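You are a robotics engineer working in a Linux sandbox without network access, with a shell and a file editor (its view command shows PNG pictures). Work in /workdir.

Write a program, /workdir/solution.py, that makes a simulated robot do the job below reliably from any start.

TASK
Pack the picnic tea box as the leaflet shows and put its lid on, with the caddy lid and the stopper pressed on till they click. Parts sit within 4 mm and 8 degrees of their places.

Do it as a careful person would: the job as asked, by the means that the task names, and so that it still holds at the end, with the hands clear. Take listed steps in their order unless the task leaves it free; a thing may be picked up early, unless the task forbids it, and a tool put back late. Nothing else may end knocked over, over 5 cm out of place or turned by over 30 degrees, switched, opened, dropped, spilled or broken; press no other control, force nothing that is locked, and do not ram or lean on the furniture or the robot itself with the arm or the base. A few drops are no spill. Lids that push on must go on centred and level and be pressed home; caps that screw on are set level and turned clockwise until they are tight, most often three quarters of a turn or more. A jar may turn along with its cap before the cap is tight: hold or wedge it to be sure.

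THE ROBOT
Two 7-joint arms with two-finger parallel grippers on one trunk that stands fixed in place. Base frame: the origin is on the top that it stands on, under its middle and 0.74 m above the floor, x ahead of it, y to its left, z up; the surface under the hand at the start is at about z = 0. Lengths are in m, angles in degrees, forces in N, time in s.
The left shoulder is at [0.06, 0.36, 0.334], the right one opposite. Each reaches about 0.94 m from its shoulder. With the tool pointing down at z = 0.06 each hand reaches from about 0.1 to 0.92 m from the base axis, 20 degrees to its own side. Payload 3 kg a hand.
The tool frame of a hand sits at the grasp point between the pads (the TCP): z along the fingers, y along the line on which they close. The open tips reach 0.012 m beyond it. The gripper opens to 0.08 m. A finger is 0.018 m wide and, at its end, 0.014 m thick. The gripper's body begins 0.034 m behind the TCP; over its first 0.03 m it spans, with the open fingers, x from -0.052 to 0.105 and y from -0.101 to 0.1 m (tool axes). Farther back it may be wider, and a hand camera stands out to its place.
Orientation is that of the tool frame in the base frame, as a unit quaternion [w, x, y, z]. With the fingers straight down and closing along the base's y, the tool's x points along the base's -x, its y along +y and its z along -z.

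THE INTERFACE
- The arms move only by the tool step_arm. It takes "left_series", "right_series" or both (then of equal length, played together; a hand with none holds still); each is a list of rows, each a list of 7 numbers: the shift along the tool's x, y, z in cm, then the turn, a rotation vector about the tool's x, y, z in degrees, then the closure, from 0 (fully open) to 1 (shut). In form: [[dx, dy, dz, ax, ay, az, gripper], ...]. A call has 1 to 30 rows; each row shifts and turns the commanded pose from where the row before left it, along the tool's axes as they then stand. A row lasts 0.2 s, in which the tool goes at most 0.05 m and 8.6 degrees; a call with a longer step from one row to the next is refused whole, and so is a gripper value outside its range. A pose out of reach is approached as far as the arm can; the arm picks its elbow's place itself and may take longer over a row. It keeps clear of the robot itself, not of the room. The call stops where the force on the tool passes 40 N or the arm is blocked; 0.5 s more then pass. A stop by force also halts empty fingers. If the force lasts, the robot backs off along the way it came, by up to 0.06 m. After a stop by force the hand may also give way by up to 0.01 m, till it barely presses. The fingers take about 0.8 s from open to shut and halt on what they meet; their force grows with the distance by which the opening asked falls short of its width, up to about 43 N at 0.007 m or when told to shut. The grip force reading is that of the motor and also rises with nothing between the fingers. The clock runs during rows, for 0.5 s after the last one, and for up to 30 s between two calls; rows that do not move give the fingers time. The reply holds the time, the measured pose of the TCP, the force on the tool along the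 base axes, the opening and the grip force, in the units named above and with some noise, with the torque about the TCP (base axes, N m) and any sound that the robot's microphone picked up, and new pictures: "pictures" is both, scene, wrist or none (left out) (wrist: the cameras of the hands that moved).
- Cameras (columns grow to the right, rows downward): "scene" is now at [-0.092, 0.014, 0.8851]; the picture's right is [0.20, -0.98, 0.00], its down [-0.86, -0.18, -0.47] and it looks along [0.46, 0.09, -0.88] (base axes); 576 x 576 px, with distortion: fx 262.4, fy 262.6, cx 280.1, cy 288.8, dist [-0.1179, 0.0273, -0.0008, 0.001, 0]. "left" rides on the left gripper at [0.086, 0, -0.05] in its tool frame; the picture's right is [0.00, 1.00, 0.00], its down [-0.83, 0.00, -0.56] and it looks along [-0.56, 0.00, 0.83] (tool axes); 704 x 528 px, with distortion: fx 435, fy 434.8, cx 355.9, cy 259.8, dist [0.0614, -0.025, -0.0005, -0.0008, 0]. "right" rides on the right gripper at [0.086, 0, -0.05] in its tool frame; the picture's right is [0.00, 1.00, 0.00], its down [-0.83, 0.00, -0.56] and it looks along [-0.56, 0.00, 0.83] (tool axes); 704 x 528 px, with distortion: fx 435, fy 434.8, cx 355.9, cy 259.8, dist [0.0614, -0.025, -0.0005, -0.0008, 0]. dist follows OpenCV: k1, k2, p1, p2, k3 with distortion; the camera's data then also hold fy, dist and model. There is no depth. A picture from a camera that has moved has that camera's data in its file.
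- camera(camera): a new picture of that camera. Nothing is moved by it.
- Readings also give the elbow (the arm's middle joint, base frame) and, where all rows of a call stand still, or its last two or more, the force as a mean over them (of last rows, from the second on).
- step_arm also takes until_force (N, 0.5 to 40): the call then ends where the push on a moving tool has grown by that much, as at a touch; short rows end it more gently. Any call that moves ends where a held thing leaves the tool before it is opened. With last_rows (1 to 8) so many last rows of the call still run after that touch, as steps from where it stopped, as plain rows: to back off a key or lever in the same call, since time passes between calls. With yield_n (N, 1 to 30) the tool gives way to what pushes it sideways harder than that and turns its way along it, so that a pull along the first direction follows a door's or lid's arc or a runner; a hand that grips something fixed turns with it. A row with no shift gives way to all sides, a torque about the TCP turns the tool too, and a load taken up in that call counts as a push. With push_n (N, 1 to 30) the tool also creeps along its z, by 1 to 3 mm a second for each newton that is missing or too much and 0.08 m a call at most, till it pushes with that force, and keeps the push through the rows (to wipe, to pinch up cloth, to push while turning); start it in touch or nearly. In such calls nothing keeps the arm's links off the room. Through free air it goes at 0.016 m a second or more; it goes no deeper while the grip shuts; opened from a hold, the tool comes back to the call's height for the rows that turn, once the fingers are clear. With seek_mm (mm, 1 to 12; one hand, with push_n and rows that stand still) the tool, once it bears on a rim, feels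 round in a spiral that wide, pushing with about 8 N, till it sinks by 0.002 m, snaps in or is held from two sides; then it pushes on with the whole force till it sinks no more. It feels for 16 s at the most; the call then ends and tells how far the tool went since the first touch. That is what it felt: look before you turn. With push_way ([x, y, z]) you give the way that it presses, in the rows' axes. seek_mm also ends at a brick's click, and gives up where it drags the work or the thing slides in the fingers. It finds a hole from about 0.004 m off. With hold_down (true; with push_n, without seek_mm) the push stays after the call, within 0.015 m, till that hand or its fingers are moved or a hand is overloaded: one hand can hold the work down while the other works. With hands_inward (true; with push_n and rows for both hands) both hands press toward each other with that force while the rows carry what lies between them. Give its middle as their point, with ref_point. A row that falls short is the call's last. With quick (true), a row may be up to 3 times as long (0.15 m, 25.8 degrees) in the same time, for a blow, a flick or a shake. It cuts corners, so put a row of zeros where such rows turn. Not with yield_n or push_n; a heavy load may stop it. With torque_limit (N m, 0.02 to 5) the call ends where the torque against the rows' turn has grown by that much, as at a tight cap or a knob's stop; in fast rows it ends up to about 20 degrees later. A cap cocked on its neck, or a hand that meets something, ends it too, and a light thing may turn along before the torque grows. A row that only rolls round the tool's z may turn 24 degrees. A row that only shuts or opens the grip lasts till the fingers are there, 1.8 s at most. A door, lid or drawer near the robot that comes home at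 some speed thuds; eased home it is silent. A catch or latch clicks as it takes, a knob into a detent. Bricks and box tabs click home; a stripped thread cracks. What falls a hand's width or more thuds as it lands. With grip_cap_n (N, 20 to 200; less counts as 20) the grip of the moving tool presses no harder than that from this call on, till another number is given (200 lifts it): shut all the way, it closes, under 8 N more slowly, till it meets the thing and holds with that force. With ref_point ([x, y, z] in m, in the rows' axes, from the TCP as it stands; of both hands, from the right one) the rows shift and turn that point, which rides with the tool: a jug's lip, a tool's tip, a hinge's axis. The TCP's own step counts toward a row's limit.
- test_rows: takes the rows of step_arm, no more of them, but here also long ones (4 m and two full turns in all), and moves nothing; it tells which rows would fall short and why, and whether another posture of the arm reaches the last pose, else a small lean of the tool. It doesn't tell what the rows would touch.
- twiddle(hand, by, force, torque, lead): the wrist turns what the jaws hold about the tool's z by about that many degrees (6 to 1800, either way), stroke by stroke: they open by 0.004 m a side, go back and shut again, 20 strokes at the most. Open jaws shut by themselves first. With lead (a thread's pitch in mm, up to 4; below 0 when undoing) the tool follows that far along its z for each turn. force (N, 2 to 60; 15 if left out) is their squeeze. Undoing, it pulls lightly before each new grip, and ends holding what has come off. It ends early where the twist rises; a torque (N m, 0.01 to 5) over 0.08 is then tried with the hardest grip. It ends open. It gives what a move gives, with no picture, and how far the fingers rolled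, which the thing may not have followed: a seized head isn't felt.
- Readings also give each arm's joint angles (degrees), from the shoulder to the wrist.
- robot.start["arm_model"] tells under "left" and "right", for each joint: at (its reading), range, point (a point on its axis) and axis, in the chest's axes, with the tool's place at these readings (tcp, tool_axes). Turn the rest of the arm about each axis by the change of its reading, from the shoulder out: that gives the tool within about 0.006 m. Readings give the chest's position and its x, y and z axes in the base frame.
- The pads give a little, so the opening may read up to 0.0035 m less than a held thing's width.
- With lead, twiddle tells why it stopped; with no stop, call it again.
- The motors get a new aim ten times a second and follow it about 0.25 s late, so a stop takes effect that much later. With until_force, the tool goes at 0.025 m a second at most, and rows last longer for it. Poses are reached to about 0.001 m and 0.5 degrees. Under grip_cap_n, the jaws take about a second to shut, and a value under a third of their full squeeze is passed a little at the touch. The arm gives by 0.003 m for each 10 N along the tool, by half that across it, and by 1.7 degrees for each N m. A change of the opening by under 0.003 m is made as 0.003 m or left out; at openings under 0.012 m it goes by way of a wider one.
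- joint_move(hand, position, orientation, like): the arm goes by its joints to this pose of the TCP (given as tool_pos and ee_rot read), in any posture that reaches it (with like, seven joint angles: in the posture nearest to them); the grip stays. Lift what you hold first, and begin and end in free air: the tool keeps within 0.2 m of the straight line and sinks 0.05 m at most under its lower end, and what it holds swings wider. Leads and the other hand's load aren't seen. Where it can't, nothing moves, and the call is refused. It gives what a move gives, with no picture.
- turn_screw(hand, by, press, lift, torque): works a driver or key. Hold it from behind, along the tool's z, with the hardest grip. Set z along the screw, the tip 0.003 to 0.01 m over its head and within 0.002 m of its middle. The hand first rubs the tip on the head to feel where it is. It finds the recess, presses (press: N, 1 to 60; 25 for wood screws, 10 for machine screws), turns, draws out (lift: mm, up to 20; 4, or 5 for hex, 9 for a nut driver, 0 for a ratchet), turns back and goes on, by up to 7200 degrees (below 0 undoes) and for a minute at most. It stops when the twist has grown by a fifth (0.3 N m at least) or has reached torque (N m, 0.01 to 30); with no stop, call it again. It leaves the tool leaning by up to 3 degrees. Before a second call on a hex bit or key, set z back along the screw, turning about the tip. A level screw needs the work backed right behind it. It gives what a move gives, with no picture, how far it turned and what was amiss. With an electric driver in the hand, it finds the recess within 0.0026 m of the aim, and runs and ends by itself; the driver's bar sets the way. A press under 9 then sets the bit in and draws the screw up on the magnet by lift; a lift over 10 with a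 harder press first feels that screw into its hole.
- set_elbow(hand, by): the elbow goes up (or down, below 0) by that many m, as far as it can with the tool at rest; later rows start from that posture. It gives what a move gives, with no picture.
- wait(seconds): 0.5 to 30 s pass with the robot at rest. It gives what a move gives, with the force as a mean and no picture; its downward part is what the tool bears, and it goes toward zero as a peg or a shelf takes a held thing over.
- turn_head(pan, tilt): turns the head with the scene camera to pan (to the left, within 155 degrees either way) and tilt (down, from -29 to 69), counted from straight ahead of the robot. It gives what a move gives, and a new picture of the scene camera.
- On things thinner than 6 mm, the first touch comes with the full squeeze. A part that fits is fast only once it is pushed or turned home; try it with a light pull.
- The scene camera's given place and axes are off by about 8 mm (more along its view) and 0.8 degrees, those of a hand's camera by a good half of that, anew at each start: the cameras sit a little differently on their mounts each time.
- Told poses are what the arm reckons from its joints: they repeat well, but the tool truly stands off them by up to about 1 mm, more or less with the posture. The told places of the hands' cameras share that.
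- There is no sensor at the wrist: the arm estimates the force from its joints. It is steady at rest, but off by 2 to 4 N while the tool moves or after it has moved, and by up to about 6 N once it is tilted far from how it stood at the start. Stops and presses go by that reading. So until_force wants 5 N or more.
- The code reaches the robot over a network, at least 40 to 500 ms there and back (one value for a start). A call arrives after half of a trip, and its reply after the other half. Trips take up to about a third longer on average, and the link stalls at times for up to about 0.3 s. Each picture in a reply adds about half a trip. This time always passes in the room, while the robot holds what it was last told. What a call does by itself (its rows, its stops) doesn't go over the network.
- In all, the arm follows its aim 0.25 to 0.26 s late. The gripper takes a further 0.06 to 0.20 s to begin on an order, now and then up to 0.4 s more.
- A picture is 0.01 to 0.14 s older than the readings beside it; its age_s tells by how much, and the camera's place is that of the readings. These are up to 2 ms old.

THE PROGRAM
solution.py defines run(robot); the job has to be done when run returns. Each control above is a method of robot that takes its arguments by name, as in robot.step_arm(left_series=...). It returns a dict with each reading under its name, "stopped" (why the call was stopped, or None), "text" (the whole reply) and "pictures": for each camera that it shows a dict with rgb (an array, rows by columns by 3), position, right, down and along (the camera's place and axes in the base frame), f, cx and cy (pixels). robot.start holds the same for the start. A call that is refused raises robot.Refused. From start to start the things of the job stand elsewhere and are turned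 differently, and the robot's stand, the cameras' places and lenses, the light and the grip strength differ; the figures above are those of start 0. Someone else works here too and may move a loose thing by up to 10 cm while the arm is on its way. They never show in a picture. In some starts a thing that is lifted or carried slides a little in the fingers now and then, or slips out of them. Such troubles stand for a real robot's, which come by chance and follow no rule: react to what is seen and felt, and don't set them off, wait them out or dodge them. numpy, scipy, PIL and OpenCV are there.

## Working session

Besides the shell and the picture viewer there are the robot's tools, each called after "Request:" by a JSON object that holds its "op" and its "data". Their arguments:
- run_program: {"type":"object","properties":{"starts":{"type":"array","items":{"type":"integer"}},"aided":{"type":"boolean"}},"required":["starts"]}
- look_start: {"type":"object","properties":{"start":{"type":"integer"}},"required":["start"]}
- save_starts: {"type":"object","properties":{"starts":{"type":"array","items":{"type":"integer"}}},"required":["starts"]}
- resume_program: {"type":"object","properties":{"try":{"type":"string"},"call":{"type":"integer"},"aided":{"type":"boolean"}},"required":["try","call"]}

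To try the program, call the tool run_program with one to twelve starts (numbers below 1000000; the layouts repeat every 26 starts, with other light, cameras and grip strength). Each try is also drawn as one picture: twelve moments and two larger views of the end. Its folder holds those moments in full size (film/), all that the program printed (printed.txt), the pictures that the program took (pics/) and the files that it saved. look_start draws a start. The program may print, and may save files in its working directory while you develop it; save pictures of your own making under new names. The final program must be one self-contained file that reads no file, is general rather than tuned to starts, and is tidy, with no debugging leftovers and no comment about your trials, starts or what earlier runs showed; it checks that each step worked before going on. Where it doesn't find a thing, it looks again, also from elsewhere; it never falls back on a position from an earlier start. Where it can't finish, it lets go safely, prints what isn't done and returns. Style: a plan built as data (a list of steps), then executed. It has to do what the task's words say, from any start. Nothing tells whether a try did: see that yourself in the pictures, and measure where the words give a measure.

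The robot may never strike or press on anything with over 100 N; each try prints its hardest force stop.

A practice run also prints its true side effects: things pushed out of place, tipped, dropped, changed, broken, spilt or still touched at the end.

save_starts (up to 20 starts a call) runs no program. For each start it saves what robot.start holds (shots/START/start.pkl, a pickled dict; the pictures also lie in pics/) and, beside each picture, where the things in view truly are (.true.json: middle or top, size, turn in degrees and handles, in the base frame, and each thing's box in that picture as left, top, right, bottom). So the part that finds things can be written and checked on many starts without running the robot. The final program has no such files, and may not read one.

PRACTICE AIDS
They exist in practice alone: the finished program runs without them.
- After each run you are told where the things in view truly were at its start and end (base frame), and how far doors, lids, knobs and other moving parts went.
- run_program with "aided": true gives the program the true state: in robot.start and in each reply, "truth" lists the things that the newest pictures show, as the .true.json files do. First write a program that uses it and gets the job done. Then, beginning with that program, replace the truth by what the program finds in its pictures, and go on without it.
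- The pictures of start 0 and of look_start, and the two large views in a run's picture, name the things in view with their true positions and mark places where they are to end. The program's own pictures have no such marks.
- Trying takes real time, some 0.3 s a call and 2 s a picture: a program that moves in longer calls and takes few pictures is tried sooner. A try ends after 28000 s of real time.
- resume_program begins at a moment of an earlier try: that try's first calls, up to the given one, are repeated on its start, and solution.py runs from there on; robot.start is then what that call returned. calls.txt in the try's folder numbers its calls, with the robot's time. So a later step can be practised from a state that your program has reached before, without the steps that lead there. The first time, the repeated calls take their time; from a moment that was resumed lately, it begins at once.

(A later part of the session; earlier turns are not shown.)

```bash
cd /workdir && cat src/c_chain.py src/e_vision.py src/e_zfind.py
```

```text
# ---------------------------------------------------------------- the arms' geometry

LINKS = [turn("x", tip) @ shift(a, 0, d) for a, d, tip in
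         [(0, 0, 0), (0, 0, -90), (0, 0.316, 90), (0.0825, 0, 90), (-0.0825, 0.384, -90), (0, 0, 90),
          (0.088, 0, 90)]]
TOOL = shift(0, 0, 0.207) @ turn("z", 180)

# Balls (x, y, z, radius; mm) that cover links 1 to 6, each in its link's frame.
LINK_BALLS = [np.array(balls) * MM for balls in (
    [(0, 0, -120, 60), (0, -40, -70, 55), (0, -30, 0, 60), (0, -80, 0, 58)],
    [(0, 0, 30, 60), (0, 0, 80, 58), (0, -70, 40, 55), (0, -120, 0, 60), (0, -170, 0, 60)],
    [(0, 0, -100, 60), (40, 30, -40, 58), (80, 60, 0, 55), (80, 20, 0, 55)],
    [(0, 0, 20, 55), (0, 0, 60, 55), (-45, 40, 30, 58), (-80, 100, 0, 58)],
    [(0, 0, -220, 58), (0, 40, -180, 48), (0, 80, -130, 32), (0, 90, -80, 32), (0, 85, 0, 48), (0, 35, 0, 50)],
    [(0, 0, 5, 50), (45, 10, 0, 50), (88, 35, 0, 48), (88, -15, 0, 48)])]
UPPER_ARM, FOREARM, WRIST = slice(0, 9), slice(15, 20), slice(20, None)

# The gripper's body, the case on its back and its camera, in the tool frame.
PALM_BALLS = MM * np.array(
    [(x, y, -42, 8) for x in (-13, 13) for y in np.linspace(-94, 94, 15)]
    + [(x, y, -78, 20) for x in (-11, 11) for y in np.linspace(-84, 84, 7)]
    + [(-44, y, z, 9) for y in (-22, 0, 22) for z in (-55, -75)]
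    + [(0, 0, -125, 47), (0, 65, -115, 30), (0, -65, -115, 30), (96, 0, -66, 21), (60, 0, -83, 12)])


def finger_balls(opening):
    finger = MM * np.array([(-4, 7, 7, 5), (4, 7, 7, 5), (0, 7, -2, 9), (0, 15, -22, 11)])
    finger[:, 1] += opening / 2
    return np.vstack([finger, finger * [1, -1, 1, 1]])


def hand_balls(opening):
    return np.vstack([PALM_BALLS, finger_balls(opening)])


def placed_balls(pose, balls):
    centres = carry(pose, balls[:, :3])
    return np.concatenate([centres, np.broadcast_to(balls[:, 3:], centres.shape[:-1] + (1,))], -1)


def gap_between(balls, others):
    """The least gap between two sets of balls."""
    a, b = balls[..., :3], others[..., :3]
    squares = (a * a).sum(-1)[..., None] + (b * b).sum(-1)[..., None, :] - 2 * a @ b.swapaxes(-1, -2)
    return (np.sqrt(np.maximum(squares, 0)) - balls[..., 3:] - others[..., None, :, 3]).min((-1, -2))


class Chain:
    """Kinematics of one arm. Its joint vectors count alike for both arms; readings are mirrored."""

    def __init__(self, model, chest):
        self.side = np.sign(model["axis"][0][2])
        self.shoulder = np.add(chest, model["point"][0])
        self.signs = np.array([self.side, 1, self.side, -1, self.side, -1, self.side])
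        self.zeros = np.array([0, 0, 0, 0, 0, 180.0, 0])
        self.low, self.high = np.sort(self.joints(np.transpose(model["range"])), axis=0)
        self.foot = Thing("foot", Loft([(0, 0, "white"), (74, 0), (74, 70), (62, 80), (62, 200), (0, 200)], 16),
                          slab(180, 140, 0, 110, "white", shift(-0.085) @ turn("z", 90)),
                          slab(200, 170, 0, 20, "white", shift(-0.07) @ turn("z", 90)),
                          pose=shift(*self.shoulder[:2]))

    def joints(self, readings):
        return np.radians(self.signs * readings + self.zeros)

    def readings(self, joints):
        return (np.degrees(joints) - self.zeros) * self.signs

    def frames(self, joints):
        """The frames of the seven links and of the tool."""
        frames = [shift(*self.shoulder)]
        for k, link in enumerate(LINKS):
            frames.append(frames[-1] @ link @ turn("z", np.degrees(joints[..., k])))
        return np.stack(frames[1:] + [frames[-1] @ TOOL], -3)

    def tool(self, joints):
        return self.frames(joints)[..., 7, :, :]

    def balls(self, joints):
        frames = self.frames(joints)
        return np.concatenate([placed_balls(frames[..., k, :, :], balls) for k, balls in enumerate(LINK_BALLS)], -2)

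    def slack(self, joints):
        """Degrees left to the nearest joint's end."""
        return np.degrees(np.minimum(joints - self.low, self.high - joints).min(-1))

    def follow(self, poses, joints, rounds=8, keep_elbow=False):
        """Joint vectors for a stack of poses, close to the given ones, and which of them fit."""
        joints = joints.copy()
        for _ in range(rounds):
            frames = self.frames(joints)
            tool, axes = frames[:, 7], frames[:, :7, :3, 2]
            spin = rotation_vector(poses[:, :3, :3] @ tool[:, :3, :3].swapaxes(1, 2))
            error = np.hstack([poses[:, :3, 3] - tool[:, :3, 3], 0.3 * spin])
            rates = np.dstack([np.cross(axes, tool[:, None, :3, 3] - frames[:, :7, :3, 3]), 0.3 * axes])
            if keep_elbow:
                rates[:, 2] = 0
            step = (rates @ np.linalg.solve(rates.swapaxes(1, 2) @ rates + 1e-4 * np.eye(6), error[..., None]))[..., 0]
            joints += step / np.maximum(np.abs(step).max(1, keepdims=True) / 0.4, 1)
            joints[:, 3] = np.clip(joints[:, 3], -3.3, -0.5)
        return joints, np.linalg.norm(error, axis=1) < 0.5 * MM

    def reach(self, poses, elbow):
        """Joint vectors with the elbow up and swung aside by the given angles, and which of them fit."""
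        way = poses[:, :3, 2]
        wrist = poses[:, :3, 3] - 0.207 * way - self.shoulder
        outward = unit(wrist * [1, 1, 0])
        across = np.cross(UP, outward)
        offset = unit(np.cross(way, across))
        wrist -= 0.088 * offset
        span = np.clip(np.linalg.norm(wrist, axis=1), 0.2, 0.7)
        lift = np.arctan2((wrist * outward).sum(1), wrist[:, 2]) - np.arccos((span ** 2 - 0.0476) / (0.6532 * span)) - 0.255
        bend = np.arccos((0.261 - span ** 2) / 0.2566) - 3.608
        pitch = np.arctan2((way * outward).sum(1), -way[:, 2])
        roll = np.arctan2((poses[:, :3, 1] * offset).sum(1), -(poses[:, :3, 0] * offset).sum(1))
        guess = np.stack([np.radians(heading(outward)) - elbow * np.cos(lift), lift, elbow, bend, 0 * bend,
                          np.minimum(lift - bend + pitch, 3.0), roll], 1)
        joints, fits = self.follow(poses, guess, 16, keep_elbow=True)
        middle = (self.low + self.high) / 2
        return (joints - middle + np.pi) % (2 * np.pi) - np.pi + middle, fits



# ---------------------------------------------------------------- seeing

PALETTE = np.array(list(COLOURS.values()), float)
LENS = shift(0.086, 0, -0.05) @ turn("y", -34.24) @ turn("z", 90)
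DARKNESS = 12.0


def finger_things(tool, opening):
    """The white plates at the fingers' tips, and the rest of the fingers."""
    sides = [turn("z", yaw) @ shift(0, opening / 2) for yaw in BOTH_WAYS]
    plates = [slab(18.2, 5, -5.4, 9.6, "plate", side @ shift(0, 11.7 * MM)) for side in sides]
    pads = [slab(18.2, 9.2, -5.4, 9.6, "pad", side @ shift(0, 4.6 * MM)) for side in sides]
    shanks = [slab(21, 12, -32, -1, "shank", side @ shift(0, 11.5 * MM, -5 * MM) @ turn("x", 36)) for side in sides]
    return [Thing("plates", *plates, pose=tool), Thing("fingers", *pads, *shanks, pose=tool)]


def cast(things, eye, rays):
    """What rays from an eye meet first: the multiple of each ray, the material and its shaded colour."""
    quads = np.vstack([carry(thing.pose, thing.quads) for thing in things]) - eye
    materials = np.hstack([thing.materials for thing in things])
    normals = unit(np.cross(quads[:, 2] - quads[:, 0], quads[:, 3] - quads[:, 1]))
    offsets = (normals * quads[:, 0]).sum(1)
    middle = unit(unit(rays).mean(0))
    cone = angle_between(rays, middle).max() + angle_between(quads, quads[:, :1]).max(1)
    faces = np.flatnonzero((offsets < 0) & (angle_between(quads[:, 0], middle) <= cone))
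    fences = np.cross(quads[faces], np.roll(quads[faces], -1, 1)).reshape(-1, 3)
    ray, face = np.nonzero((rays @ fences.T <= 1e-12).reshape(len(rays), -1, 4).all(2))
    face = faces[face]
    along = offsets[face] / (rays[ray] * normals[face]).sum(1)
    order = [k for k in np.argsort(-along) if along[k] > 0]
    depth, material, slope = np.full(len(rays), np.inf), np.zeros(len(rays), int), np.ones(len(rays))
    depth[ray[order]], material[ray[order]], slope[ray[order]] = along[order], materials[face[order]], normals[face[order], 2]
    return depth, material, PALETTE[material] * (0.6 + 0.4 * slope[:, None])


def sample(image, pixels):
    return cv2.remap(image, pixels.astype(np.float32), None, cv2.INTER_LINEAR, borderMode=cv2.BORDER_REPLICATE)


@dataclass
class Match:
    """Points on a thing's edges, and where a picture shows these edges."""
    points: np.ndarray
    pixels: np.ndarray
    normals: np.ndarray
    weights: np.ndarray
    found: np.ndarray


class Picture:
    """A picture of a hand's camera."""

    def __init__(self, shot, arm):
        self.shot, self.arm = shot, arm
        self.rgb = cv2.GaussianBlur(shot["rgb"].astype(np.float32), (0, 0), 0.7)
        self.size = np.array(self.rgb.shape[1::-1])
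        self.told = arm.pose @ LENS
        self.fingers = finger_things(arm.pose, arm.opening)
        soft = np.log(cv2.GaussianBlur(self.rgb, (0, 0), 1.5) + DARKNESS)
        self.slopes = np.dstack(np.gradient(soft, axis=(1, 0)))

    @property
    def eye(self):
        return (self.told @ self.arm.mount)[:3, 3]

    def project(self, points):
        x, y, depth = np.moveaxis(carry(inverse(self.told @ self.arm.mount), points), -1, 0)
        x, y = x / np.maximum(depth, MM), y / np.maximum(depth, MM)
        k1, k2, p1, p2, _ = self.shot["dist"]
        r2 = np.minimum(x * x + y * y, 1.3)
        grow = 1 + k1 * r2 + k2 * r2 * r2 + 2 * p1 * y + 2 * p2 * x
        return np.stack([self.shot["f"] * (x * grow + p2 * r2) + self.shot["cx"],
                         self.shot["fy"] * (y * grow + p1 * r2) + self.shot["cy"]], -1)

    def contains(self, pixels):
        return ((pixels > 5) & (pixels < self.size - 6)).all(-1)

    def colours(self, points):
        """The colours that show at a grid of points; the usual one where they are out of view."""
        pixels = self.project(points)
        return np.where(self.contains(pixels)[..., None], sample(self.rgb, pixels), np.median(self.rgb, (0, 1)))

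    def blockers(self, thing):
        """All else that is known to stand about."""
        return [other for other in self.arm.scene + self.fingers if other.known and other.name != thing.name]

    def edges(self, thing):
        """The edge points of a thing that should show, their normals and the change of colour across them."""
        points = carry(thing.pose, thing.points)
        rays, normals = points - self.eye, thing.normals[thing.sides] @ thing.pose[:3, :3].T
        facing = (normals * rays[:, None]).sum(-1) < 0
        creased = ((normals[:, 0] * normals[:, 1]).sum(1) < 0.6) | (np.ptp(thing.materials[thing.sides], axis=1) > 0)
        chosen = np.flatnonzero(((facing.sum(1) == 1) | facing.all(1) & creased) & self.contains(self.project(points)))
        if not len(chosen):
            return chosen, np.zeros((0, 2)), np.zeros((0, 3))
        rays = rays[chosen]
        reach = np.linalg.norm(rays, axis=1, keepdims=True)
        across = unit(np.cross(rays, thing.tangents[chosen] @ thing.pose[:3, :3].T)) * reach * 1.5 / self.shot["f"]
        depth, material, colour = cast(self.blockers(thing) + [thing], self.eye, np.vstack([rays, rays - across, rays + across]))
        contrast = np.diff(np.log(colour.reshape(3, -1, 3)[1:] + DARKNESS), axis=0)[0]
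        shown = (depth[:len(rays)] > 1 - 1.5 * MM / reach[:, 0]) & (np.linalg.norm(contrast, axis=1) > 0.3)
        shown &= (material.reshape(3, -1) != MATERIALS.index("shank")).all(0)
        normals = unit(self.project(points[chosen] + across) - self.project(points[chosen]))
        return chosen[shown], normals[shown], contrast[shown]

    def match(self, thing, slide, reach):
        """Slides a thing's outline over the picture by up to `slide` pixels, then seeks each edge within `reach`."""
        chosen, normals, contrast = self.edges(thing)
        pixels = self.project(carry(thing.pose, thing.points[chosen]))
        tint = unit(contrast - 0.8 * contrast.mean(1, keepdims=True))  # Hue counts most: shadows have none.
        strength = (contrast * tint).sum(1)
        weights = np.minimum(strength, 1.2)
        if not len(chosen):
            return Match(thing.points[chosen], pixels, normals, weights, weights > 0)
        if slide:
            moves = np.array(list(product(np.arange(-slide, slide + 1, 2), repeat=2)))
            column, row = np.moveaxis(np.clip(np.round(pixels + moves[:, None]), 0, self.size - 1).astype(int), -1, 0)
            answers = (self.slopes[row, column] * (normals[:, :, None] * tint[:, None]).reshape(-1, 6)).sum(-1)
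            fits = np.clip(answers / strength, -0.05, 0.12) @ weights
            pixels = pixels + moves[(fits * (1 - 0.1 * np.linalg.norm(moves, axis=1) / slide)).argmax()]
        steps = np.arange(-reach - 3, reach + 3.1, 0.25)
        profiles = sample(self.rgb, pixels[:, None] + steps[:, None] * normals[:, None])
        profiles /= profiles.mean(1, keepdims=True) + DARKNESS
        answers = 4 * gaussian_filter1d((profiles * tint[:, None]).sum(-1), 3, axis=1, order=1)
        peaks = (answers > np.roll(answers, 1, 1)) & (answers >= np.roll(answers, -1, 1)) & (np.abs(steps) <= reach)
        answers = np.where(peaks, answers, 0)
        best = (answers * (1 - 0.4 * (steps / reach) ** 2)).argmax(1)
        found = answers[np.arange(len(best)), best] > 0.015 + 0.035 * strength
        return Match(thing.points[chosen], pixels + steps[best, None] * normals, normals, weights, found)

    def misses(self, thing, match):
        """By how many pixels the edges that were found lie beside those of the thing."""
        return ((self.project(carry(thing.pose, match.points)) - match.pixels) * match.normals).sum(1)[match.found]


def spread(x=0.0, y=0.0, z=0.0, roll=0.0, pitch=0.0, yaw=0.0):
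    """How far a pose may be off, from mm and degrees."""
    return np.r_[np.array([x, y, z]) * MM, np.radians([roll, pitch, yaw])]


def support(pictures, thing):
    """The share of a thing's edges that the pictures show where they should be, and the edges' amount."""
    matches = [picture.match(thing, 0, 2) for picture in pictures]
    amount = sum(match.weights.sum() for match in matches)
    return sum(match.weights[match.found].sum() for match in matches) / (amount + 3), amount


def fit(pictures, thing, leeway, slide=12, mount_leeway=spread()):
    """Moves a thing, and the camera on its mount, till its edges fit the pictures."""
    arm, frame = pictures[0].arm, shift(*thing.centre)
    pose, mount, scales = inverse(frame) @ thing.pose, arm.mount, np.r_[leeway, mount_leeway]
    scales[5] *= not thing.spins_freely
    free = np.flatnonzero(scales)
    sights = [(picture, thing) for picture in pictures]
    if mount_leeway.any():
        sights += [(picture, picture.fingers[0]) for picture in pictures]

    def place(values):
        offsets = np.zeros(12)
        offsets[free] = values * scales[free]
        thing.pose, arm.mount = frame @ twist(offsets[:6]) @ pose, mount @ twist(offsets[6:])

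    def errors(values, matches, softness):
        place(values)
        misses = np.hstack([picture.misses(shown, match) for (picture, shown), match in zip(sights, matches)])
        weights = np.hstack([match.weights[match.found] for match in matches])
        return np.r_[np.sign(misses) * np.sqrt(weights * np.log1p((misses / softness) ** 2)), values]

    values = np.zeros(len(free))
    for slide, reach, softness in ((slide, 7, 3.0), (0, 5, 1.5), (0, 3, 0.8)):
        matches = [picture.match(shown, slide, reach) for picture, shown in sights]
        values = least_squares(errors, values, args=(matches, softness), max_nfev=25).x
        place(values)
    return support(pictures, thing)


# ---------------------------------------------------------------- finding

TABLE_DEPTH, TABLE_LENGTH = 0.74, 1.3
ON_TABLE = spread(12, 12, 0, 0, 0, 12)
TINTS = np.array([[0.3, 0.3, 0.3], [1.0, -1.0, 0.0], [0.0, 1.0, -1.0]], np.float32)


def grid(low, high, step, height):
    x, y = np.meshgrid(np.arange(low[0], high[0], step), np.arange(low[1], high[1], step), indexing="ij")
    return np.dstack([x, y, np.full(x.shape, height)])


def tints(rgb):
    """Brightness and hue, in a form that the strength and the colour of the light only add to."""
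    return np.log(cv2.GaussianBlur(rgb.astype(np.float32), (0, 0), 0.7) + DARKNESS) @ TINTS.T


def sketch(things, eye, points):
    """The tints that things should show at a grid of points, and where the hand is in the way."""
    _, material, colour = cast(things, eye, points.reshape(-1, 3) - eye)
    hidden = material.reshape(points.shape[:2]) >= OF_THE_HAND
    return tints(colour.reshape(points.shape)), hidden


def likeness(pictures, thing):
    """How well a thing accounts for what the pictures show around it and other things do not; 1 at best."""
    half = np.ptp(carry(thing.pose, thing.points), axis=0) @ [[0.6, 0], [0, 0.6], [0.3, 0.3]] + 0.005
    points = grid(thing.centre[:2] - half, thing.centre[:2] + half, np.sqrt(half.prod()) / 16, thing.centre[2])
    products = np.eye(2)
    for picture in pictures:
        shown = picture.contains(picture.project(points))
        if shown.any():
            bare, hidden = sketch(picture.blockers(thing), picture.eye, points)
            drawn, _ = sketch(picture.blockers(thing) + [thing], picture.eye, points)
            changes = (np.array([drawn, tints(picture.colours(points))]) - bare)[:, shown & ~hidden]
            changes = (changes - changes.sum(1, keepdims=True) / (changes.shape[1] + 1)).reshape(2, -1)
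            products += changes @ changes.T
    (drawn, shared), (_, seen) = products
    return max(shared, 0) / np.sqrt(drawn * seen) * np.sqrt(np.clip(shared / drawn, 0, 1))


def guesses(pictures, thing, tilts, area):
    """Poses at which some picture, drawn as a map, looks like the thing from above; the best come first."""
    step, margin = np.clip(thing.size / 40, 2.5 * MM, 5 * MM), thing.size / 2 + 0.025
    found, maps = [], {}
    for pose in thing.rests(tilts):
        half = step * np.ceil(np.abs(carry(pose, thing.points)[:, :2]).max(0) / step + 3)
        drawn, _ = sketch([thing.at(pose)], 20 * UP, grid(-half, half + step / 2, step, 0.0))
        height = round(0.85 * thing.heights(pose)[1], 2)
        for picture in pictures:
            if (picture, height) not in maps:
                low, high = np.clip([picture.eye[:2] - 0.45, picture.eye[:2] + 0.45], *area)
                points = grid(low - margin, high + margin, step, height)
                maps[picture, height] = points, tints(picture.colours(points))
            points, seen = maps[picture, height]
            gain = cv2.matchTemplate(seen, drawn, cv2.TM_CCOEFF) / ((drawn - drawn.mean((0, 1))) ** 2).sum()
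            scores = cv2.matchTemplate(seen, drawn, cv2.TM_CCOEFF_NORMED) * np.sqrt(np.clip(gain, 0, 1))
            peaks = (scores == cv2.dilate(scores, np.ones((9, 9)))) & (scores > 0.15)
            found += [(scores[row, column], shift(*points[row, column, :2] + half) @ pose, picture)
                      for row, column in np.argwhere(peaks)]
    return [guess[1:] for guess in sorted(found, key=lambda guess: -guess[0])]


def weigh(pictures, twin, slide=12):
    """Fits a guess to the pictures. Gives how sure it is (2 at best), and its pose."""
    return fit(pictures, twin, ON_TABLE, slide)[0] + likeness(pictures, twin), twin.pose


def find(pictures, thing, tilts, area):
    """Seeks a thing over an area of the table. Gives how sure the best find is, and its pose."""
    finds, tried = [(0.0, None)], []
    for pose, picture in guesses(pictures, thing, tilts, area):
        twin, corners = thing.at(pose), carry(pose, [thing.low, thing.high])
        ray = twin.centre - picture.eye
        hidden = cast(picture.blockers(thing), picture.eye, ray[None])[0] < 1.02
        if not hidden and all(np.linalg.norm(corners - other) > 0.25 * thing.size for other in tried):
            tried.append(corners)
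            finds.append(weigh(pictures, twin, 2 * round(22 * thing.size / np.linalg.norm(ray))))
            if len(tried) == 14:
                break
    return max(finds, key=itemgetter(0))


def find_table(pictures):
    """Two corners of the area where things may stand. At both its ends, the red-brown table gives way to the floor."""
    def redness(y):
        nearest = min(pictures, key=lambda picture: abs(picture.eye[1] - y))
        return np.median(tints(nearest.colours(grid((0.15, y - 0.02), (0.45, y + 0.02), 0.005, 0.0)))[..., 1:])

    def contrast(ends):
        return sum(redness(end - outward) - redness(end + outward) for end, outward in zip(ends, (-0.02, 0.02)))

    right, left = max(((y, y + TABLE_LENGTH) for y in np.arange(-0.95, -0.35, 0.01)), key=contrast)
    return np.array([[0.0, right + 0.03], [TABLE_DEPTH, left - 0.03]])


def find_leaflet(pictures, leaflet):
    """Like `find`, for the board that stands at the back of the table and faces the robot."""
    twins = [leaflet.at(shift(x, y) @ turn("z", -90)) for x in (0.55, 0.59) for y in np.arange(-0.6, 0.5, 0.04)]
    twin = max(twins, key=lambda twin: likeness(pictures, twin))
    return fit(pictures, twin, spread(30, 30, 0, 0, 0, 4), 24)[0] + likeness(pictures, twin), twin.pose
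```

```bash
cd /workdir && cat src/f_arm.py src/g_bench.py
```

```text
# ---------------------------------------------------------------- moving the arms

FULL_OPENING = 0.08
TIPS, TIP_EDGE = 0.0115, 0.009  # of the fingers, along the tool's z and x
GIVE = 0.3 * MM                 # of the arm, for each newton
HOVER = 0.2
ELBOWS = np.radians([0, 35, -35, 70, -70])


@dataclass
class Margins:
    """The least gaps that a plan may leave."""
    hand: float         # to the things
    links: float        # to the things and to each other
    other_arm: float
    feet: float         # what the robot's own guard adds around the feet of its arms
    joints: float       # to the ends of their ranges, in degrees


# From roomy to tight. The last are for a part in the hand, which is never held quite as it was planned.
MARGINS = [Margins(1 * MM, 0.01, 0.075, 0.032, 4), Margins(-1 * MM, 0.005, 0.045, 0.026, 2),
           Margins(-2 * MM, 0.003, 0.025, 0.018, 1.5), Margins(-8 * MM, 0.0, 0.015, 0.018, 1)]


@dataclass
class Approach:
    """A way for an arm to get to one of some tool poses: straight down from a posture that hovers over it."""
    arm: "Arm"
    score: float
    choice: int
    hover: np.ndarray


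def best_of(options):
    return max(filter(None, options), key=attrgetter("score"), default=None)


class Arm:
    """One arm with its gripper, its camera and what it holds."""

    def __init__(self, robot, name, scene):
        self.robot, self.name, self.scene = robot, name, scene
        self.chain = Chain(robot.start["arm_model"][name], robot.start["chest position"])
        self.parking = np.radians([-152 * self.chain.side, -10, 0, -120, 0, 110, 0])
        self.other, self.dice = None, np.random.default_rng(0)
        self.mount = np.eye(4)
        self.load, self.hold, self.grasp, self.origin = None, None, None, None
        self.heard_click = False
        self.asked = FULL_OPENING
        self.plan_afresh(MARGINS[0])
        self.read(robot.start)

    def plan_afresh(self, margins):
        self.margins, self.chain.foot.berth, self.failed_postures = margins, margins.feet, []

    def read(self, reply):
        self.pose = shift(*reply[f"{self.name}_tool_pos"])
        self.pose[:3, :3] = Rotation.from_quat(np.roll(reply[f"{self.name}_ee_rot"], -1)).as_matrix()
        self.joints = self.chain.joints(np.array(reply[f"{self.name}_joint angles"]))
        self.opening = reply[f"{self.name}_grip_width"]

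    def call(self, control, **arguments):
        reply = control(**arguments)
        self.read(reply)
        self.heard_click |= bool(re.search("heard:.*(snap|click)", reply["text"]))
        if self.load:
            self.load.move(self.pose @ self.hold)
            if self.opening < 0.8 * MM or "left the tool" in (reply["stopped"] or ""):
                load, self.load = self.load, None
                raise Lost(load, f"the {load} slipped out of the fingers")
        return reply

    @property
    def fingertips(self):
        """The middle of what comes down first when the fingers are shut."""
        return carry(self.pose, [(TIP_EDGE * np.clip(-20 * self.pose[2, 0], -1, 1), 0, TIPS)])[0]

    def picture(self):
        self.call(self.robot.wait, seconds=0.5)
        return Picture(self.robot.camera(camera=self.name)["pictures"][self.name], self)

    # -- straight moves

    def play(self, poses, **options):
        """Takes the tool through a stack of poses, one for each row."""
        ways = inverse(np.array([self.pose, *poses[:-1]])) @ poses
        closure = np.full(len(poses), np.clip(1 - self.asked / FULL_OPENING, 0, 1))
        rows = np.column_stack([100 * ways[:, :3, 3], np.degrees(rotation_vector(ways)), closure])
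        try:
            return self.call(self.robot.step_arm, **{f"{self.name}_series": rows.tolist()}, **options)
        except self.robot.Refused as refusal:
            raise Setback(f"the {self.name} arm refused a move: {refusal}") from refusal

    def feel(self, pose, step, **options):
        """Goes straight toward a pose, at most `step` in a row, and tells whether it was stopped."""
        for _ in range(12):
            way = inverse(self.pose) @ pose
            offsets = np.r_[way[:3, 3], rotation_vector(way)]
            count = int(np.ceil(max(np.linalg.norm(offsets[:3]) / step, np.linalg.norm(offsets[3:]) / 0.09, 1)))
            poses = np.array([self.pose @ twist(offsets * (k + 1) / count) for k in range(min(count, 30))])
            stopped = bool(self.play(poses, **options)["stopped"])
            if stopped or count <= 30:
                break
        return stopped

    def glide(self, pose, step=0.02, **options):
        """Goes straight to a pose, through free air."""
        for _ in range(2):
            stopped = self.feel(pose, step, **options)
            if np.linalg.norm((self.pose - pose)[:3, 3]) < 3 * MM:
                return
            if stopped:
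                break
        raise Setback(f"the {self.name} hand fell short")

    def touch_down(self, depth):
        """Goes down slowly, by `depth` at most, till it bears."""
        self.feel(shift(z=-depth) @ self.pose, 1.5 * MM, until_force=6)

    def press(self, force):
        """Presses on what it bears on and eases off again, unless that has clicked; tells whether it has."""
        if not self.heard_click:
            goal = shift(z=-3 * MM - force * GIVE) @ self.pose
            if not self.feel(goal, MM, until_force=force):
                self.feel(shift(z=self.pose[2, 3] - goal[2, 3]) @ self.pose, 0.005)
        return self.heard_click

    def jiggle(self, radius):
        """Circles out and in again with a light push, so that the load finds its opening."""
        phase = np.pi * np.arange(1, 31) / 30
        circles = radius * np.sin(phase) * np.exp(8j * phase)
        sinking = shift(circles.real, circles.imag, -np.minimum(2 * phase, 1.2 + 0.5 * phase) * MM)
        turning = about(self.load.centre, turn("z", radius / MM / 4 * np.sin(5 * phase)))
        self.play(sinking @ turning @ self.pose, until_force=16)

    def rise(self, height=HOVER):
        self.glide(shift(z=max(height - self.pose[2, 3], 0)) @ self.pose)

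    def grip(self, opening):
        self.asked = opening
        self.play(self.pose[None])

    # -- clearance

    def obstacles(self, ignore=None):
        return [thing for thing in self.scene if thing.known and thing not in (self.load, ignore)]

    def body_balls(self, joints):
        hand = placed_balls(self.chain.tool(joints), hand_balls(FULL_OPENING))
        return np.concatenate([self.chain.balls(joints), hand], -2)

    def hand_room(self, poses, opening, ignore=None):
        """The gaps that the palm and the fingers leave to the things, at each of a stack of tool poses."""
        things, palm = self.obstacles(ignore), placed_balls(poses, PALM_BALLS)
        return np.array([np.minimum(gap_to(things, palm), (palm[..., 2] - palm[..., 3]).min(-1)),
                         gap_to(things, placed_balls(poses, finger_balls(opening)))])

    def link_room(self, joints, balls):
        """The gap that the links leave to the things, and the hand and the wrist to their own arm."""
        links, hand = self.chain.balls(joints), placed_balls(self.chain.tool(joints), balls)
        far_end = np.concatenate([links[:, WRIST], hand], 1)
        return np.min([gap_to(self.obstacles(), links[:, 9:]), links[:, 9:, 2].min(1) - 0.06,
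                       gap_between(far_end, links[:, UPPER_ARM]) - 0.015,
                       gap_between(hand, links[:, FOREARM]) + 0.02], axis=0)

    def approach(self, poses, opening=FULL_OPENING, bias=0.0, ignore=None):
        """The roomiest way to one of a stack of tool poses, or None."""
        least, room = MARGINS[-1] if self.load else self.margins, self.hand_room(poses, opening, ignore)
        worth = bias + np.sqrt(np.clip(room / 0.02, 0, 1)).sum(0) * 1.5
        lifts, balls = np.maximum(HOVER - poses[:, 2, 3], 0), hand_balls(opening)
        tall = [thing for thing in self.obstacles(ignore) if thing.high[2] > HOVER / 2]
        choices, best = np.flatnonzero(np.isfinite(worth) & (room.min(0) > least.hand)), None
        descents = shift(z=np.outer([0.25, 0.5, 0.75, 1], lifts[choices])) @ poses[choices]
        choices = choices[gap_to(tall, placed_balls(descents, balls)).min(0) > least.hand]
        for elbow in ELBOWS:
            if not len(choices) or best and best.score > worth[choices].max() + 2.6 - 0.4 * abs(elbow):
                break
            hovers, fits = self.chain.reach(shift(z=lifts[choices]) @ poses[choices], np.full(len(choices), elbow))
            fits &= self.chain.slack(hovers) > least.joints
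            for posture in self.failed_postures:
                fits &= np.abs(hovers - posture).max(1) > 0.3
            chosen, hovers = choices[fits], hovers[fits]
            if not len(chosen):
                continue
            halfway, _ = self.chain.follow(shift(z=lifts[chosen] / 2) @ poses[chosen], hovers)
            lows, fits = self.chain.follow(poses[chosen], halfway)
            slack = np.minimum(self.chain.slack(hovers), self.chain.slack(lows))
            bodies = np.concatenate([self.body_balls(hovers), self.body_balls(lows)], 1)
            apart = gap_between(bodies, self.other.body_balls(self.other.parking))
            links = np.minimum(self.link_room(hovers, balls), self.link_room(lows, balls))
            scores = worth[chosen] + np.minimum([slack / 20, links / 0.04, apart / 0.13], 1).sum(0) - 0.4 * abs(elbow)
            scores -= 0.03 * np.abs(hovers - self.joints).max(1) + 0.3 * hovers[:, 4] ** 2
            fits &= (slack > least.joints) & (links > least.links) & (apart > least.other_arm) & (lows[:, 3] < -0.62)
            k = np.where(fits, scores, -np.inf).argmax()
            if fits[k]:
                best = best_of([best, Approach(self, scores[k], chosen[k], hovers[k])])
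        return best

    # -- moves by the joints

    def rooms(self, postures):
        """For each of a stack of postures, how far the gaps that matter on the way exceed what is wanted."""
        balls = np.vstack([hand_balls(self.opening), *([self.load.balls(self.hold)] if self.load else [])])
        hand = placed_balls(self.chain.tool(postures), balls)
        whole = np.concatenate([self.chain.balls(postures), hand], 1)
        return np.column_stack([gap_to(self.obstacles(), hand) - 0.025, self.link_room(postures, balls) - 0.025,
                                gap_between(whole, self.other.body_balls(self.other.joints)) - 0.075,
                                hand[..., 2].min(1) - 0.1])

    def is_clear(self, start, goal, least):
        """Whether the straight way between two postures leaves the least rooms."""
        return (self.rooms(np.linspace(start, goal, 3 + int(np.abs(goal - start).max() / 0.04))) > least).all()

    def detours(self, joints):
        """Postures near a given one from which the way may be more open: raised, swung aside or drawn in."""
        raised = self.chain.follow(shift(z=0.12) @ self.chain.tool(joints[None]), joints[None])[0][0]
        drawn_in = np.array([joints[0] + joints[2] * np.cos(joints[1]), -0.17, 0, -2.1, 0, 1.93, joints[6]])
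        swung = [posture + swing * np.eye(7)[0] for posture in (joints, raised) for swing in (-0.4, 0.4)]
        return [posture for posture in (raised, drawn_in, *swung) if self.chain.slack(posture) > 1]

    def scatter(self, goal, count):
        """Roomy postures strewn around the straight way to a goal."""
        postures = np.linspace(self.joints, goal, 8 * count) + self.dice.normal(0, 0.45, (8 * count, 7))
        postures = postures[(self.chain.slack(postures) > 5) & (self.chain.tool(postures)[:, 2, 2] < -0.3)]
        return self.dice.permutation(postures[(self.rooms(postures) > 0).all(1)])[:count]

    def route(self, goal, extras=()):
        """The shortest series of postures that leads to a goal by clear ways, or None."""
        stops = np.array([self.joints, goal, *self.detours(self.joints), *self.detours(goal), *extras])
        lengths = np.linalg.norm(stops[:, None] - stops, axis=2) + 0.5 * (1 - np.eye(len(stops)))
        least = np.zeros((len(stops), 4))
        least[:2] = np.minimum(self.rooms(stops[:2]) - 4 * MM, 0)  # Its own ends may well be tight.
        queue, reached = [(0.0, [0])], set()
        while queue:
            _, path = heappop(queue)
            leg = path[-2:]
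            if leg[-1] in reached or reached and not self.is_clear(*stops[leg], least[leg].min(0)):
                continue
            if leg[-1] == 1:
                return stops[path]
            reached.add(leg[-1])
            for k in range(len(stops)):
                heappush(queue, (lengths[path, [*path[1:], k]].sum() + lengths[k, 1], [*path, k]))

    def swing(self, joints):
        """Goes straight to a posture: by the joints, or else, as near the other arm, by moving the tool."""
        pose = self.chain.tool(joints)
        try:
            reply = self.call(self.robot.joint_move, hand=self.name, position=pose[:3, 3].tolist(),
                              orientation=np.roll(Rotation.from_matrix(pose[:3, :3]).as_quat(), 1).tolist(),
                              like=self.chain.readings(joints).tolist())
        except self.robot.Refused:
            for pose in self.chain.tool(np.linspace(self.joints, joints, 7)[1:]):
                self.glide(pose)
        else:
            if reply["stopped"]:
                raise Setback(f"the {self.name} arm was stopped on its way: {reply['stopped']}")

    def travel(self, goal):
        """Goes to a posture if there is a clear way to it, and tells whether there was."""
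        stops = self.route(goal)
        if stops is None and (stops := self.route(goal, self.scatter(goal, 30))) is None:
            return False
        for start, end in zip(stops, stops[1:]):
            heights = self.chain.tool(np.linspace(start, end, 9))[:, 2, 3]
            sag = heights[[0, -1]].min() - heights.min()
            legs = 1 + int(max(np.abs(end - start)[:6].max() / 1.2, sag / 0.03))
            for joints in np.linspace(start, end, legs + 1)[1:]:
                self.swing(joints)
        return True

    def park(self):
        goal = np.r_[self.parking[:6], self.joints[6]]
        return np.abs(goal - self.joints).max() < 0.15 or self.travel(goal)

    def hover(self, approach):
        """Sends the other arm out of the way and goes to the start of an approach."""
        with self.trying(approach):
            if not ((self.other.park() or self.park() and self.other.park()) and self.travel(approach.hover)):
                raise Setback(f"the {self.name} arm found no clear way")

    @contextmanager
    def trying(self, approach):
        """Has later plans avoid an approach that ends in a setback of its own making."""
        try:
            yield
        except Setback as setback:
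            if not isinstance(setback, Lost):
                self.failed_postures.append(approach.hover)
            raise


# ---------------------------------------------------------------- keeping track of the things

SURVEYS = ([(0.36, -0.58), (0.36, -0.25), (0.36, 0.42), (0.36, 0.08)],
           [(0.48, 0.45), (0.22, 0.12), (0.48, -0.05), (0.22, -0.15), (0.48, -0.5), (0.2, -0.62)])
SURE = 0.95
NEARBY = np.array([[-0.02], [0.02]])


def views(point, distances, yaws, tilts):
    """Tool poses at which the camera looks at a point, tilted from straight down."""
    distance, yaw, tilt = np.array(list(product(distances, yaws, tilts)), float).T
    eyes = shift(*point) @ turn("z", yaw) @ turn("y", 180 - tilt) @ shift(z=-distance) @ turn("z", 90)
    return eyes @ inverse(LENS)


class Bench:
    """The two arms and what they know of the things on the table."""

    def __init__(self, robot):
        self.things = catalogue()
        self.box, self.leaflet, self.stand = (self.things[name] for name in ("box", "leaflet", "stand"))
        scene = [*self.things.values(), *fixtures()]
        self.arms = left, right = Arm(robot, "left", scene), Arm(robot, "right", scene)
        left.other, right.other = right, left
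        scene += [left.chain.foot, right.chain.foot]
        self.table, self.surveyed = None, False

    def look(self, arms, poses, bias=0.0):
        """A picture from one of some tool poses, in a list that is empty if none can be reached."""
        for _ in range(3):
            approach = best_of(arm.approach(poses, bias=bias) for arm in arms)
            if not approach:
                break
            with suppress(Setback):
                approach.arm.hover(approach)
                return [approach.arm.picture()]
        return []

    def overview(self, spots):
        """Pictures from high over some spots of the table, each by the arm on that side."""
        yaws = np.arange(-90, 91, 30)
        return [picture for x, y in spots for picture in
                self.look([self.arms[int(y < 0)]], views((x, y, 0), [0.55], yaws, [0]), -np.abs(yaws) / 15)]

    def inspect(self, thing, arm=None, like=None):
        """A picture of a thing from close by; if it can be, by a given arm with its hand turned like a given pose."""
        for distances, tilts in ([0.17, 0.23], (12, 28)), ([0.23, 0.32], (0, 42, 54)):
            poses = views(thing.centre, thing.size / 2 + np.array(distances), range(0, 360, 20), tilts)
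            bias = -10 * poses[:, 2, 3]
            if like is not None:
                bias -= angle_between(poses[:, :3, :2].swapaxes(1, 2), like[:3, :2].T).sum(1) / 60
            if pictures := arm and self.look([arm], poses, bias) or self.look(self.arms, poses, bias):
                return pictures[0]
        raise Setback(f"no hand can look at the {thing}")

    def calibrate(self, arm, pictures):
        """Finds how a camera sits on its mount, from views of the box from three sides."""
        box = self.box
        pictures = [picture for picture in pictures if picture.arm is arm]
        for side in (-90, 0, 100):
            poses = views(box.centre, (0.29, 0.36), side + np.arange(-40, 41, 20), (24, 12, 36))
            usual = views(box.centre, [0.29], [side], [24])
            pictures += self.look([arm], poses, -8 * np.linalg.norm((poses - usual)[:, :3, 3], axis=1))
        for slide in (56, 12, 4):
            share, _ = fit(pictures, box, spread(15, 15, 0, 0, 0, 3), slide, spread(8, 8, 10, 1, 1, 1))
            box.move(max(box.pose @ turn("z", BOTH_WAYS), key=lambda pose: support(pictures, box.at(pose))[0]))
        if share < 0.65:
            arm.mount = np.eye(4)
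            raise Setback(f"the {arm.name} camera's pictures do not fit the box")

    def accept(self, thing, sureness, pose):
        thing.move(pose if sureness > SURE else thing.pose, known=sureness > SURE)
        return thing.known

    def survey(self):
        """Calibrates both cameras and finds all things."""
        box, leaflet, pictures = self.box, self.leaflet, []
        for arm in self.arms:
            arm.rise(0.42)
        for spots in SURVEYS:
            pictures += self.overview(spots)
            if pictures:
                self.table = find_table(pictures)
                self.accept(leaflet, *find_leaflet(pictures, leaflet))
                self.accept(box, *max((find([picture], box, [0], self.table) for picture in pictures), key=itemgetter(0)))
            if leaflet.known and box.known:
                break
        else:
            raise Setback("the box and its leaflet were not both found")
        for arm in self.arms:
            self.calibrate(arm, pictures)
        self.accept(leaflet, *find_leaflet(pictures, leaflet))
        others = [thing for thing in self.things.values() if not thing.known]
        for thing in others:
            self.accept(thing, *find(pictures, thing, thing.tilts[:1], self.table))
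        self.search(others, SURVEYS[1:], pictures)
        self.surveyed = True

    def search(self, things, surveys, pictures=()):
        """Looks from one set of spots after another till the things are found, and tells whether they are.

        Each find has to stand a closer look.
        """
        pictures = list(pictures)
        for spots in surveys:
            missing = [thing for thing in things if not thing.known]
            pictures += self.overview(spots) if missing else []
            for thing in missing:
                if pictures and self.accept(thing, *find(pictures, thing, thing.tilts, self.table)):
                    with suppress(Setback):
                        close = [self.inspect(thing)]
                        anew = find(close, thing, thing.tilts, thing.centre[:2] + NEARBY)
                        self.accept(thing, *max(weigh(close, thing.at(thing.pose)), anew, key=itemgetter(0)))
                        pictures += close
        return all(thing.known for thing in things)

    def refit(self, picture, thing, leeway=ON_TABLE):
        """Corrects a thing's pose by a picture. Tells whether it showed there; None if it is out of view."""
        twin = thing.at(thing.pose)
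        if support([picture], twin)[1] < 12:
            return None
        share, _ = fit([picture], twin, leeway)
        shown = bool(share > 0.5 or share + likeness([picture], twin) > 0.8)
        if shown:
            thing.move(twin.pose)
        return shown
```

```bash
cd /workdir && cat src/h_grasp.py; cat src/j_plan.py
```

```text
# ---------------------------------------------------------------- choosing grasps

@dataclass
class Grasp:
    """How the fingers take a part, in mm."""
    width: float            # of what lies between the pads
    opening: float          # on the way in and out
    tips: float             # their height over the part's underside, or over its axis if it is not upright
    along: float = 0.0      # the place along the part ...
    aside: float = 0.0      # ... and across it
    cant: float = 0.0       # of the fingers, to lie along a wall that flares
    yaw: float = 0.0        # of the closing line, from straight across the part
    upright: bool = True    # whether it is meant for the part the right way up
    drags: bool = False     # whether the part is drawn in from the side as the fingers close
    cost: float = 0.0       # how much less it is liked than the plainest grasp


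GRASPS = {
    "bowl": [Grasp(5, 20, 44.5, aside=46.8, cant=2)],
    "caddy": [Grasp(45.5, 56, 29), Grasp(45.5, 60, -11, along=22, upright=False)],
    "caddy lid": [Grasp(46, 57, 3)],
    "tube": [Grasp(4.5, 17, 44, aside=17.7), Grasp(40, 56, -11, along=32, upright=False)],
    "whisk": [Grasp(17, 29, 60), Grasp(17, 32, -8, along=60, upright=False)],
    "flask": [Grasp(21, 32, 44.5), Grasp(41, 56, -12, along=26, upright=False)],
    "stopper": [Grasp(17, 29, 13), Grasp(17, 29, -7, along=24, upright=False),
                *(Grasp(17, 46, -7, along=14.5, yaw=yaw, upright=False, cost=3) for yaw in range(20, 180, 20))],
    "tray": [Grasp(7, 23, 21, aside=66.5)],
    "scoop case": [Grasp(15, 29, 2, along, cost=abs(along) / 30) for along in (0, -35, 35)],
    "lid": [*(Grasp(13, 34, 17, along, cost=abs(along) / 15) for along in (0, -28, 28)),
            *(Grasp(13, 80, 17, along, 27, drags=True, cost=3 + abs(along) / 15) for along in (0, -25, 25))]}
LEANS = (0, *(side * lean for lean in (10, 20, 24, 30, 38, 45, 52, 60) for side in (-1, 1)))


@dataclass
class Move:
    """A way to get at a part: the approach, the tool's pose in the part's frame, and the grasp or the push."""
    score: float
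    approach: Approach
    tool: np.ndarray
    grasp: Grasp = None
    spin: np.ndarray = None     # which of its equal sides the part counts as facing
    end: np.ndarray = None      # the tool's pose where it lets go
    push: np.ndarray = None


def leaning(lean):
    """The pose of a tool that leans about its closing line, with the tips' lowest edge at the origin's height."""
    return shift(z=TIPS * np.cos(np.radians(lean)) + TIP_EDGE * abs(np.sin(np.radians(lean)))) @ turn("y", 180 + lean)


def level_frame(part, along):
    """A frame with x along a part and z up, at a place on its underside, or on its axis if it is not upright."""
    if part.upright:
        return part.pose @ shift(along)
    return shift(*carry(part.pose, [along * UP])[0]) @ turn("z", heading(part.pose[:3, 2]))


def holds(part):
    """All ways to grip a part as it lies, the cheapest first: cost, grasp and tool pose in the part's frame."""
    ways = []
    for grasp in GRASPS[part.name]:
        if grasp.upright == part.upright:
            under = level_frame(part, grasp.along * MM) @ shift(0, grasp.aside * MM, grasp.tips * MM) @ turn("x", -grasp.cant)
            for lean, flip in product(LEANS, BOTH_WAYS if grasp.aside or grasp.along else (0,)):
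                tool = under @ turn("z", grasp.yaw + flip) @ leaning(lean)
                if part.gap(placed_balls(tool, PALM_BALLS)) > 2 * MM:
                    ways.append((grasp.cost + abs(lean) / 15, grasp, inverse(part.pose) @ tool))
    return sorted(ways, key=itemgetter(0))


class Planner(Bench):
    """Works out how to get at the parts."""

    def obstacles(self, ignore=None):
        return self.arms[0].obstacles(ignore)

    def plan_carry(self, part, goals):
        """The best way to grip a part so that the same hand can put it down at one of a stack of poses, or None."""
        moves, dearest, spins = [], np.inf, part.upright_spins
        for (cost, grasp, tool), arm in product(holds(part), self.arms):
            if cost < dearest and abs((goals[0] @ tool)[2, 1]) < 0.2:
                opening = grasp.opening * MM
                taking = arm.approach(part.pose @ spins @ tool, opening, ignore=part)
                putting = taking and arm.approach(goals @ tool, opening, ignore=part)
                if putting:
                    moves.append(Move(taking.score + putting.score - cost, taking, tool, grasp, spins[taking.choice],
                                      goals[putting.choice] @ tool))
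                    dearest = min(dearest, cost + 1.5)
        return best_of(moves)

    def can_hold(self, part, pose):
        """Whether some hand could have hold of a part at a pose."""
        twin = part.at(pose)
        return any(arm.approach(pose @ twin.upright_spins @ tool, grasp.opening * MM, ignore=part)
                   for (_, grasp, tool), arm in product(holds(twin), self.arms))

    def openness(self, places, ignore=None):
        """How freely a hand can work at each of some places: the gap to what is in the way or to the table's end."""
        balls = np.array([[(x, y, 0.055, 0.1)] for x, y in places])
        from_arms = [np.linalg.norm(places - arm.chain.shoulder[:2], axis=1) - 0.28 for arm in self.arms]
        from_ends = np.minimum(places[:, 1] - self.table[0, 1], self.table[1, 1] - places[:, 1]) - 0.1
        return np.min([gap_to(self.obstacles(ignore), balls), *from_arms, 3 * from_ends], axis=0)

    def free_places(self, part, rest, near):
        """Poses like a resting pose of a part, at the most open places of the table near a point."""
        places = grid((0.26, -0.62), (0.56, 0.5), 0.03, 0.0).reshape(-1, 3)[:, :2]
        clear = gap_to(self.obstacles(), np.array([[(x, y, 0.02, part.size / 2)] for x, y in places])) > 0.01
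        scores = np.minimum(self.openness(places), 0.03) - 0.05 * np.linalg.norm(places - near[:2], axis=1) + clear
        rest = shift(*-carry(rest, [part.middle])[0, :2]) @ rest
        return np.array([shift(*places[k]) @ turn("z", yaw) @ rest
                         for k in np.argsort(-scores)[:3] for yaw in range(0, 360, 30)])

    def slides(self, thing, height, distances, worth):
        """Clear ways along the table that gain something: a frame behind the thing, points on the way, and the gain."""
        middle = level_frame(thing, 0.0 if thing.upright else thing.middle[2])
        middle[2, 3] = height
        standing = [other for other in self.obstacles(thing) if not other.holder]
        for bearing, distance in product(range(0, 360, 30 if thing.spins_freely else 90), distances):
            frame = middle @ turn("z", bearing)
            way = np.linspace(0, distance, 9)[:, None] * frame[:3, 0]
            gain = worth(way[-1]) - worth(way[0])
            gaps = gap_to(standing, placed_balls(shift(*way.T), thing.balls(thing.pose)))
            if gain > 0.01 and gaps[1:].min() > min(gaps[0], 0.003):
                behind = carry(inverse(frame) @ thing.pose, thing.points)[:, 0].min() - 0.02
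                yield frame @ shift(behind), way, gain - 0.1 * distance

    def plan_push(self, thing, slides, part):
        """The best way to make one of some slides with the shut fingers after which a part can be taken, or None."""
        yaws, leans = np.array(list(product(range(0, 360, 90), LEANS))).T
        tools = turn("z", yaws) @ np.array([*map(leaning, leans)])
        moves, pose = [], thing.pose
        for (frame, way, gain), arm in product(slides, self.arms):
            poses = frame @ tools
            room = np.min([arm.hand_room(shift(*stop) @ poses, 0.0, thing) for stop in way], axis=(0, 1))
            start = arm.approach(poses, 0.0, np.where(room > arm.margins.hand + 2 * MM, -np.abs(leans) / 40, -np.inf))
            if start and arm.approach(shift(*way[-1]) @ poses[[start.choice]], 0.0, ignore=thing):
                moves.append(Move(start.score + 50 * gain, start, inverse(pose) @ poses[start.choice], push=way[-1]))
        for move in sorted(moves, key=attrgetter("score"), reverse=True)[:8]:
            thing.move(shift(*move.push) @ pose)
            helps = self.can_hold(part, part.pose)
            thing.move(pose)
            if helps:
                return move

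    def plan_push_out(self, part):
        """A push that takes a part to a more open place."""
        def openness(slide):
            return self.openness((part.centre + slide)[None, :2], part)[0]

        return self.plan_push(part, self.slides(part, 2 * MM, (0.03, 0.06, 0.1, 0.15, 0.2), openness), part)

    def plan_room_for(self, part):
        """A short push that takes the box away from a part."""
        def gap(slide):
            return self.box.gap(np.r_[part.centre - slide, 0.06][None])

        return self.plan_push(self.box, self.slides(self.box, 0.075, [0.035], gap), part)


# ---------------------------------------------------------------- the plan

PLAN = [
    Step("bowl", "box", (*BOWL_SEAT, BOX_FLOOR), depth=7),
    Step("caddy", "bowl", (0, 0, 15.5), depth=8),
    Step("caddy lid", "caddy", (0, 0, 33.5), depth=9, pressed=True),
    Step("tube", "box", (*TUBE_SEAT, BOX_FLOOR), depth=7),
    Step("whisk", "tube", (0, 0, 4), depth=54),
    Step("flask", "box", (*FLASK_SEAT, BOX_FLOOR), depth=7),
    Step("stopper", "flask", (0, 0, 45.5), depth=11, pressed=True,
         by_way_of=Step("stopper", "stand", (0, 0, 7), depth=11, covers=True)),
    Step("tray", "box", (0, 0, 86), depth=6, covers=True),
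    Step("scoop case", "tray", (0, 0, 10), depth=10),
    Step("lid", "tray", (0, 0, 32), depth=6, covers=True),
]


def run(robot):
    packer = Packer(robot, PLAN)
    try:
        packer.work()
    finally:
        packer.stand_clear()
    for step in packer.undone():
        print(f"not done: putting the {step.part} in its place")
```

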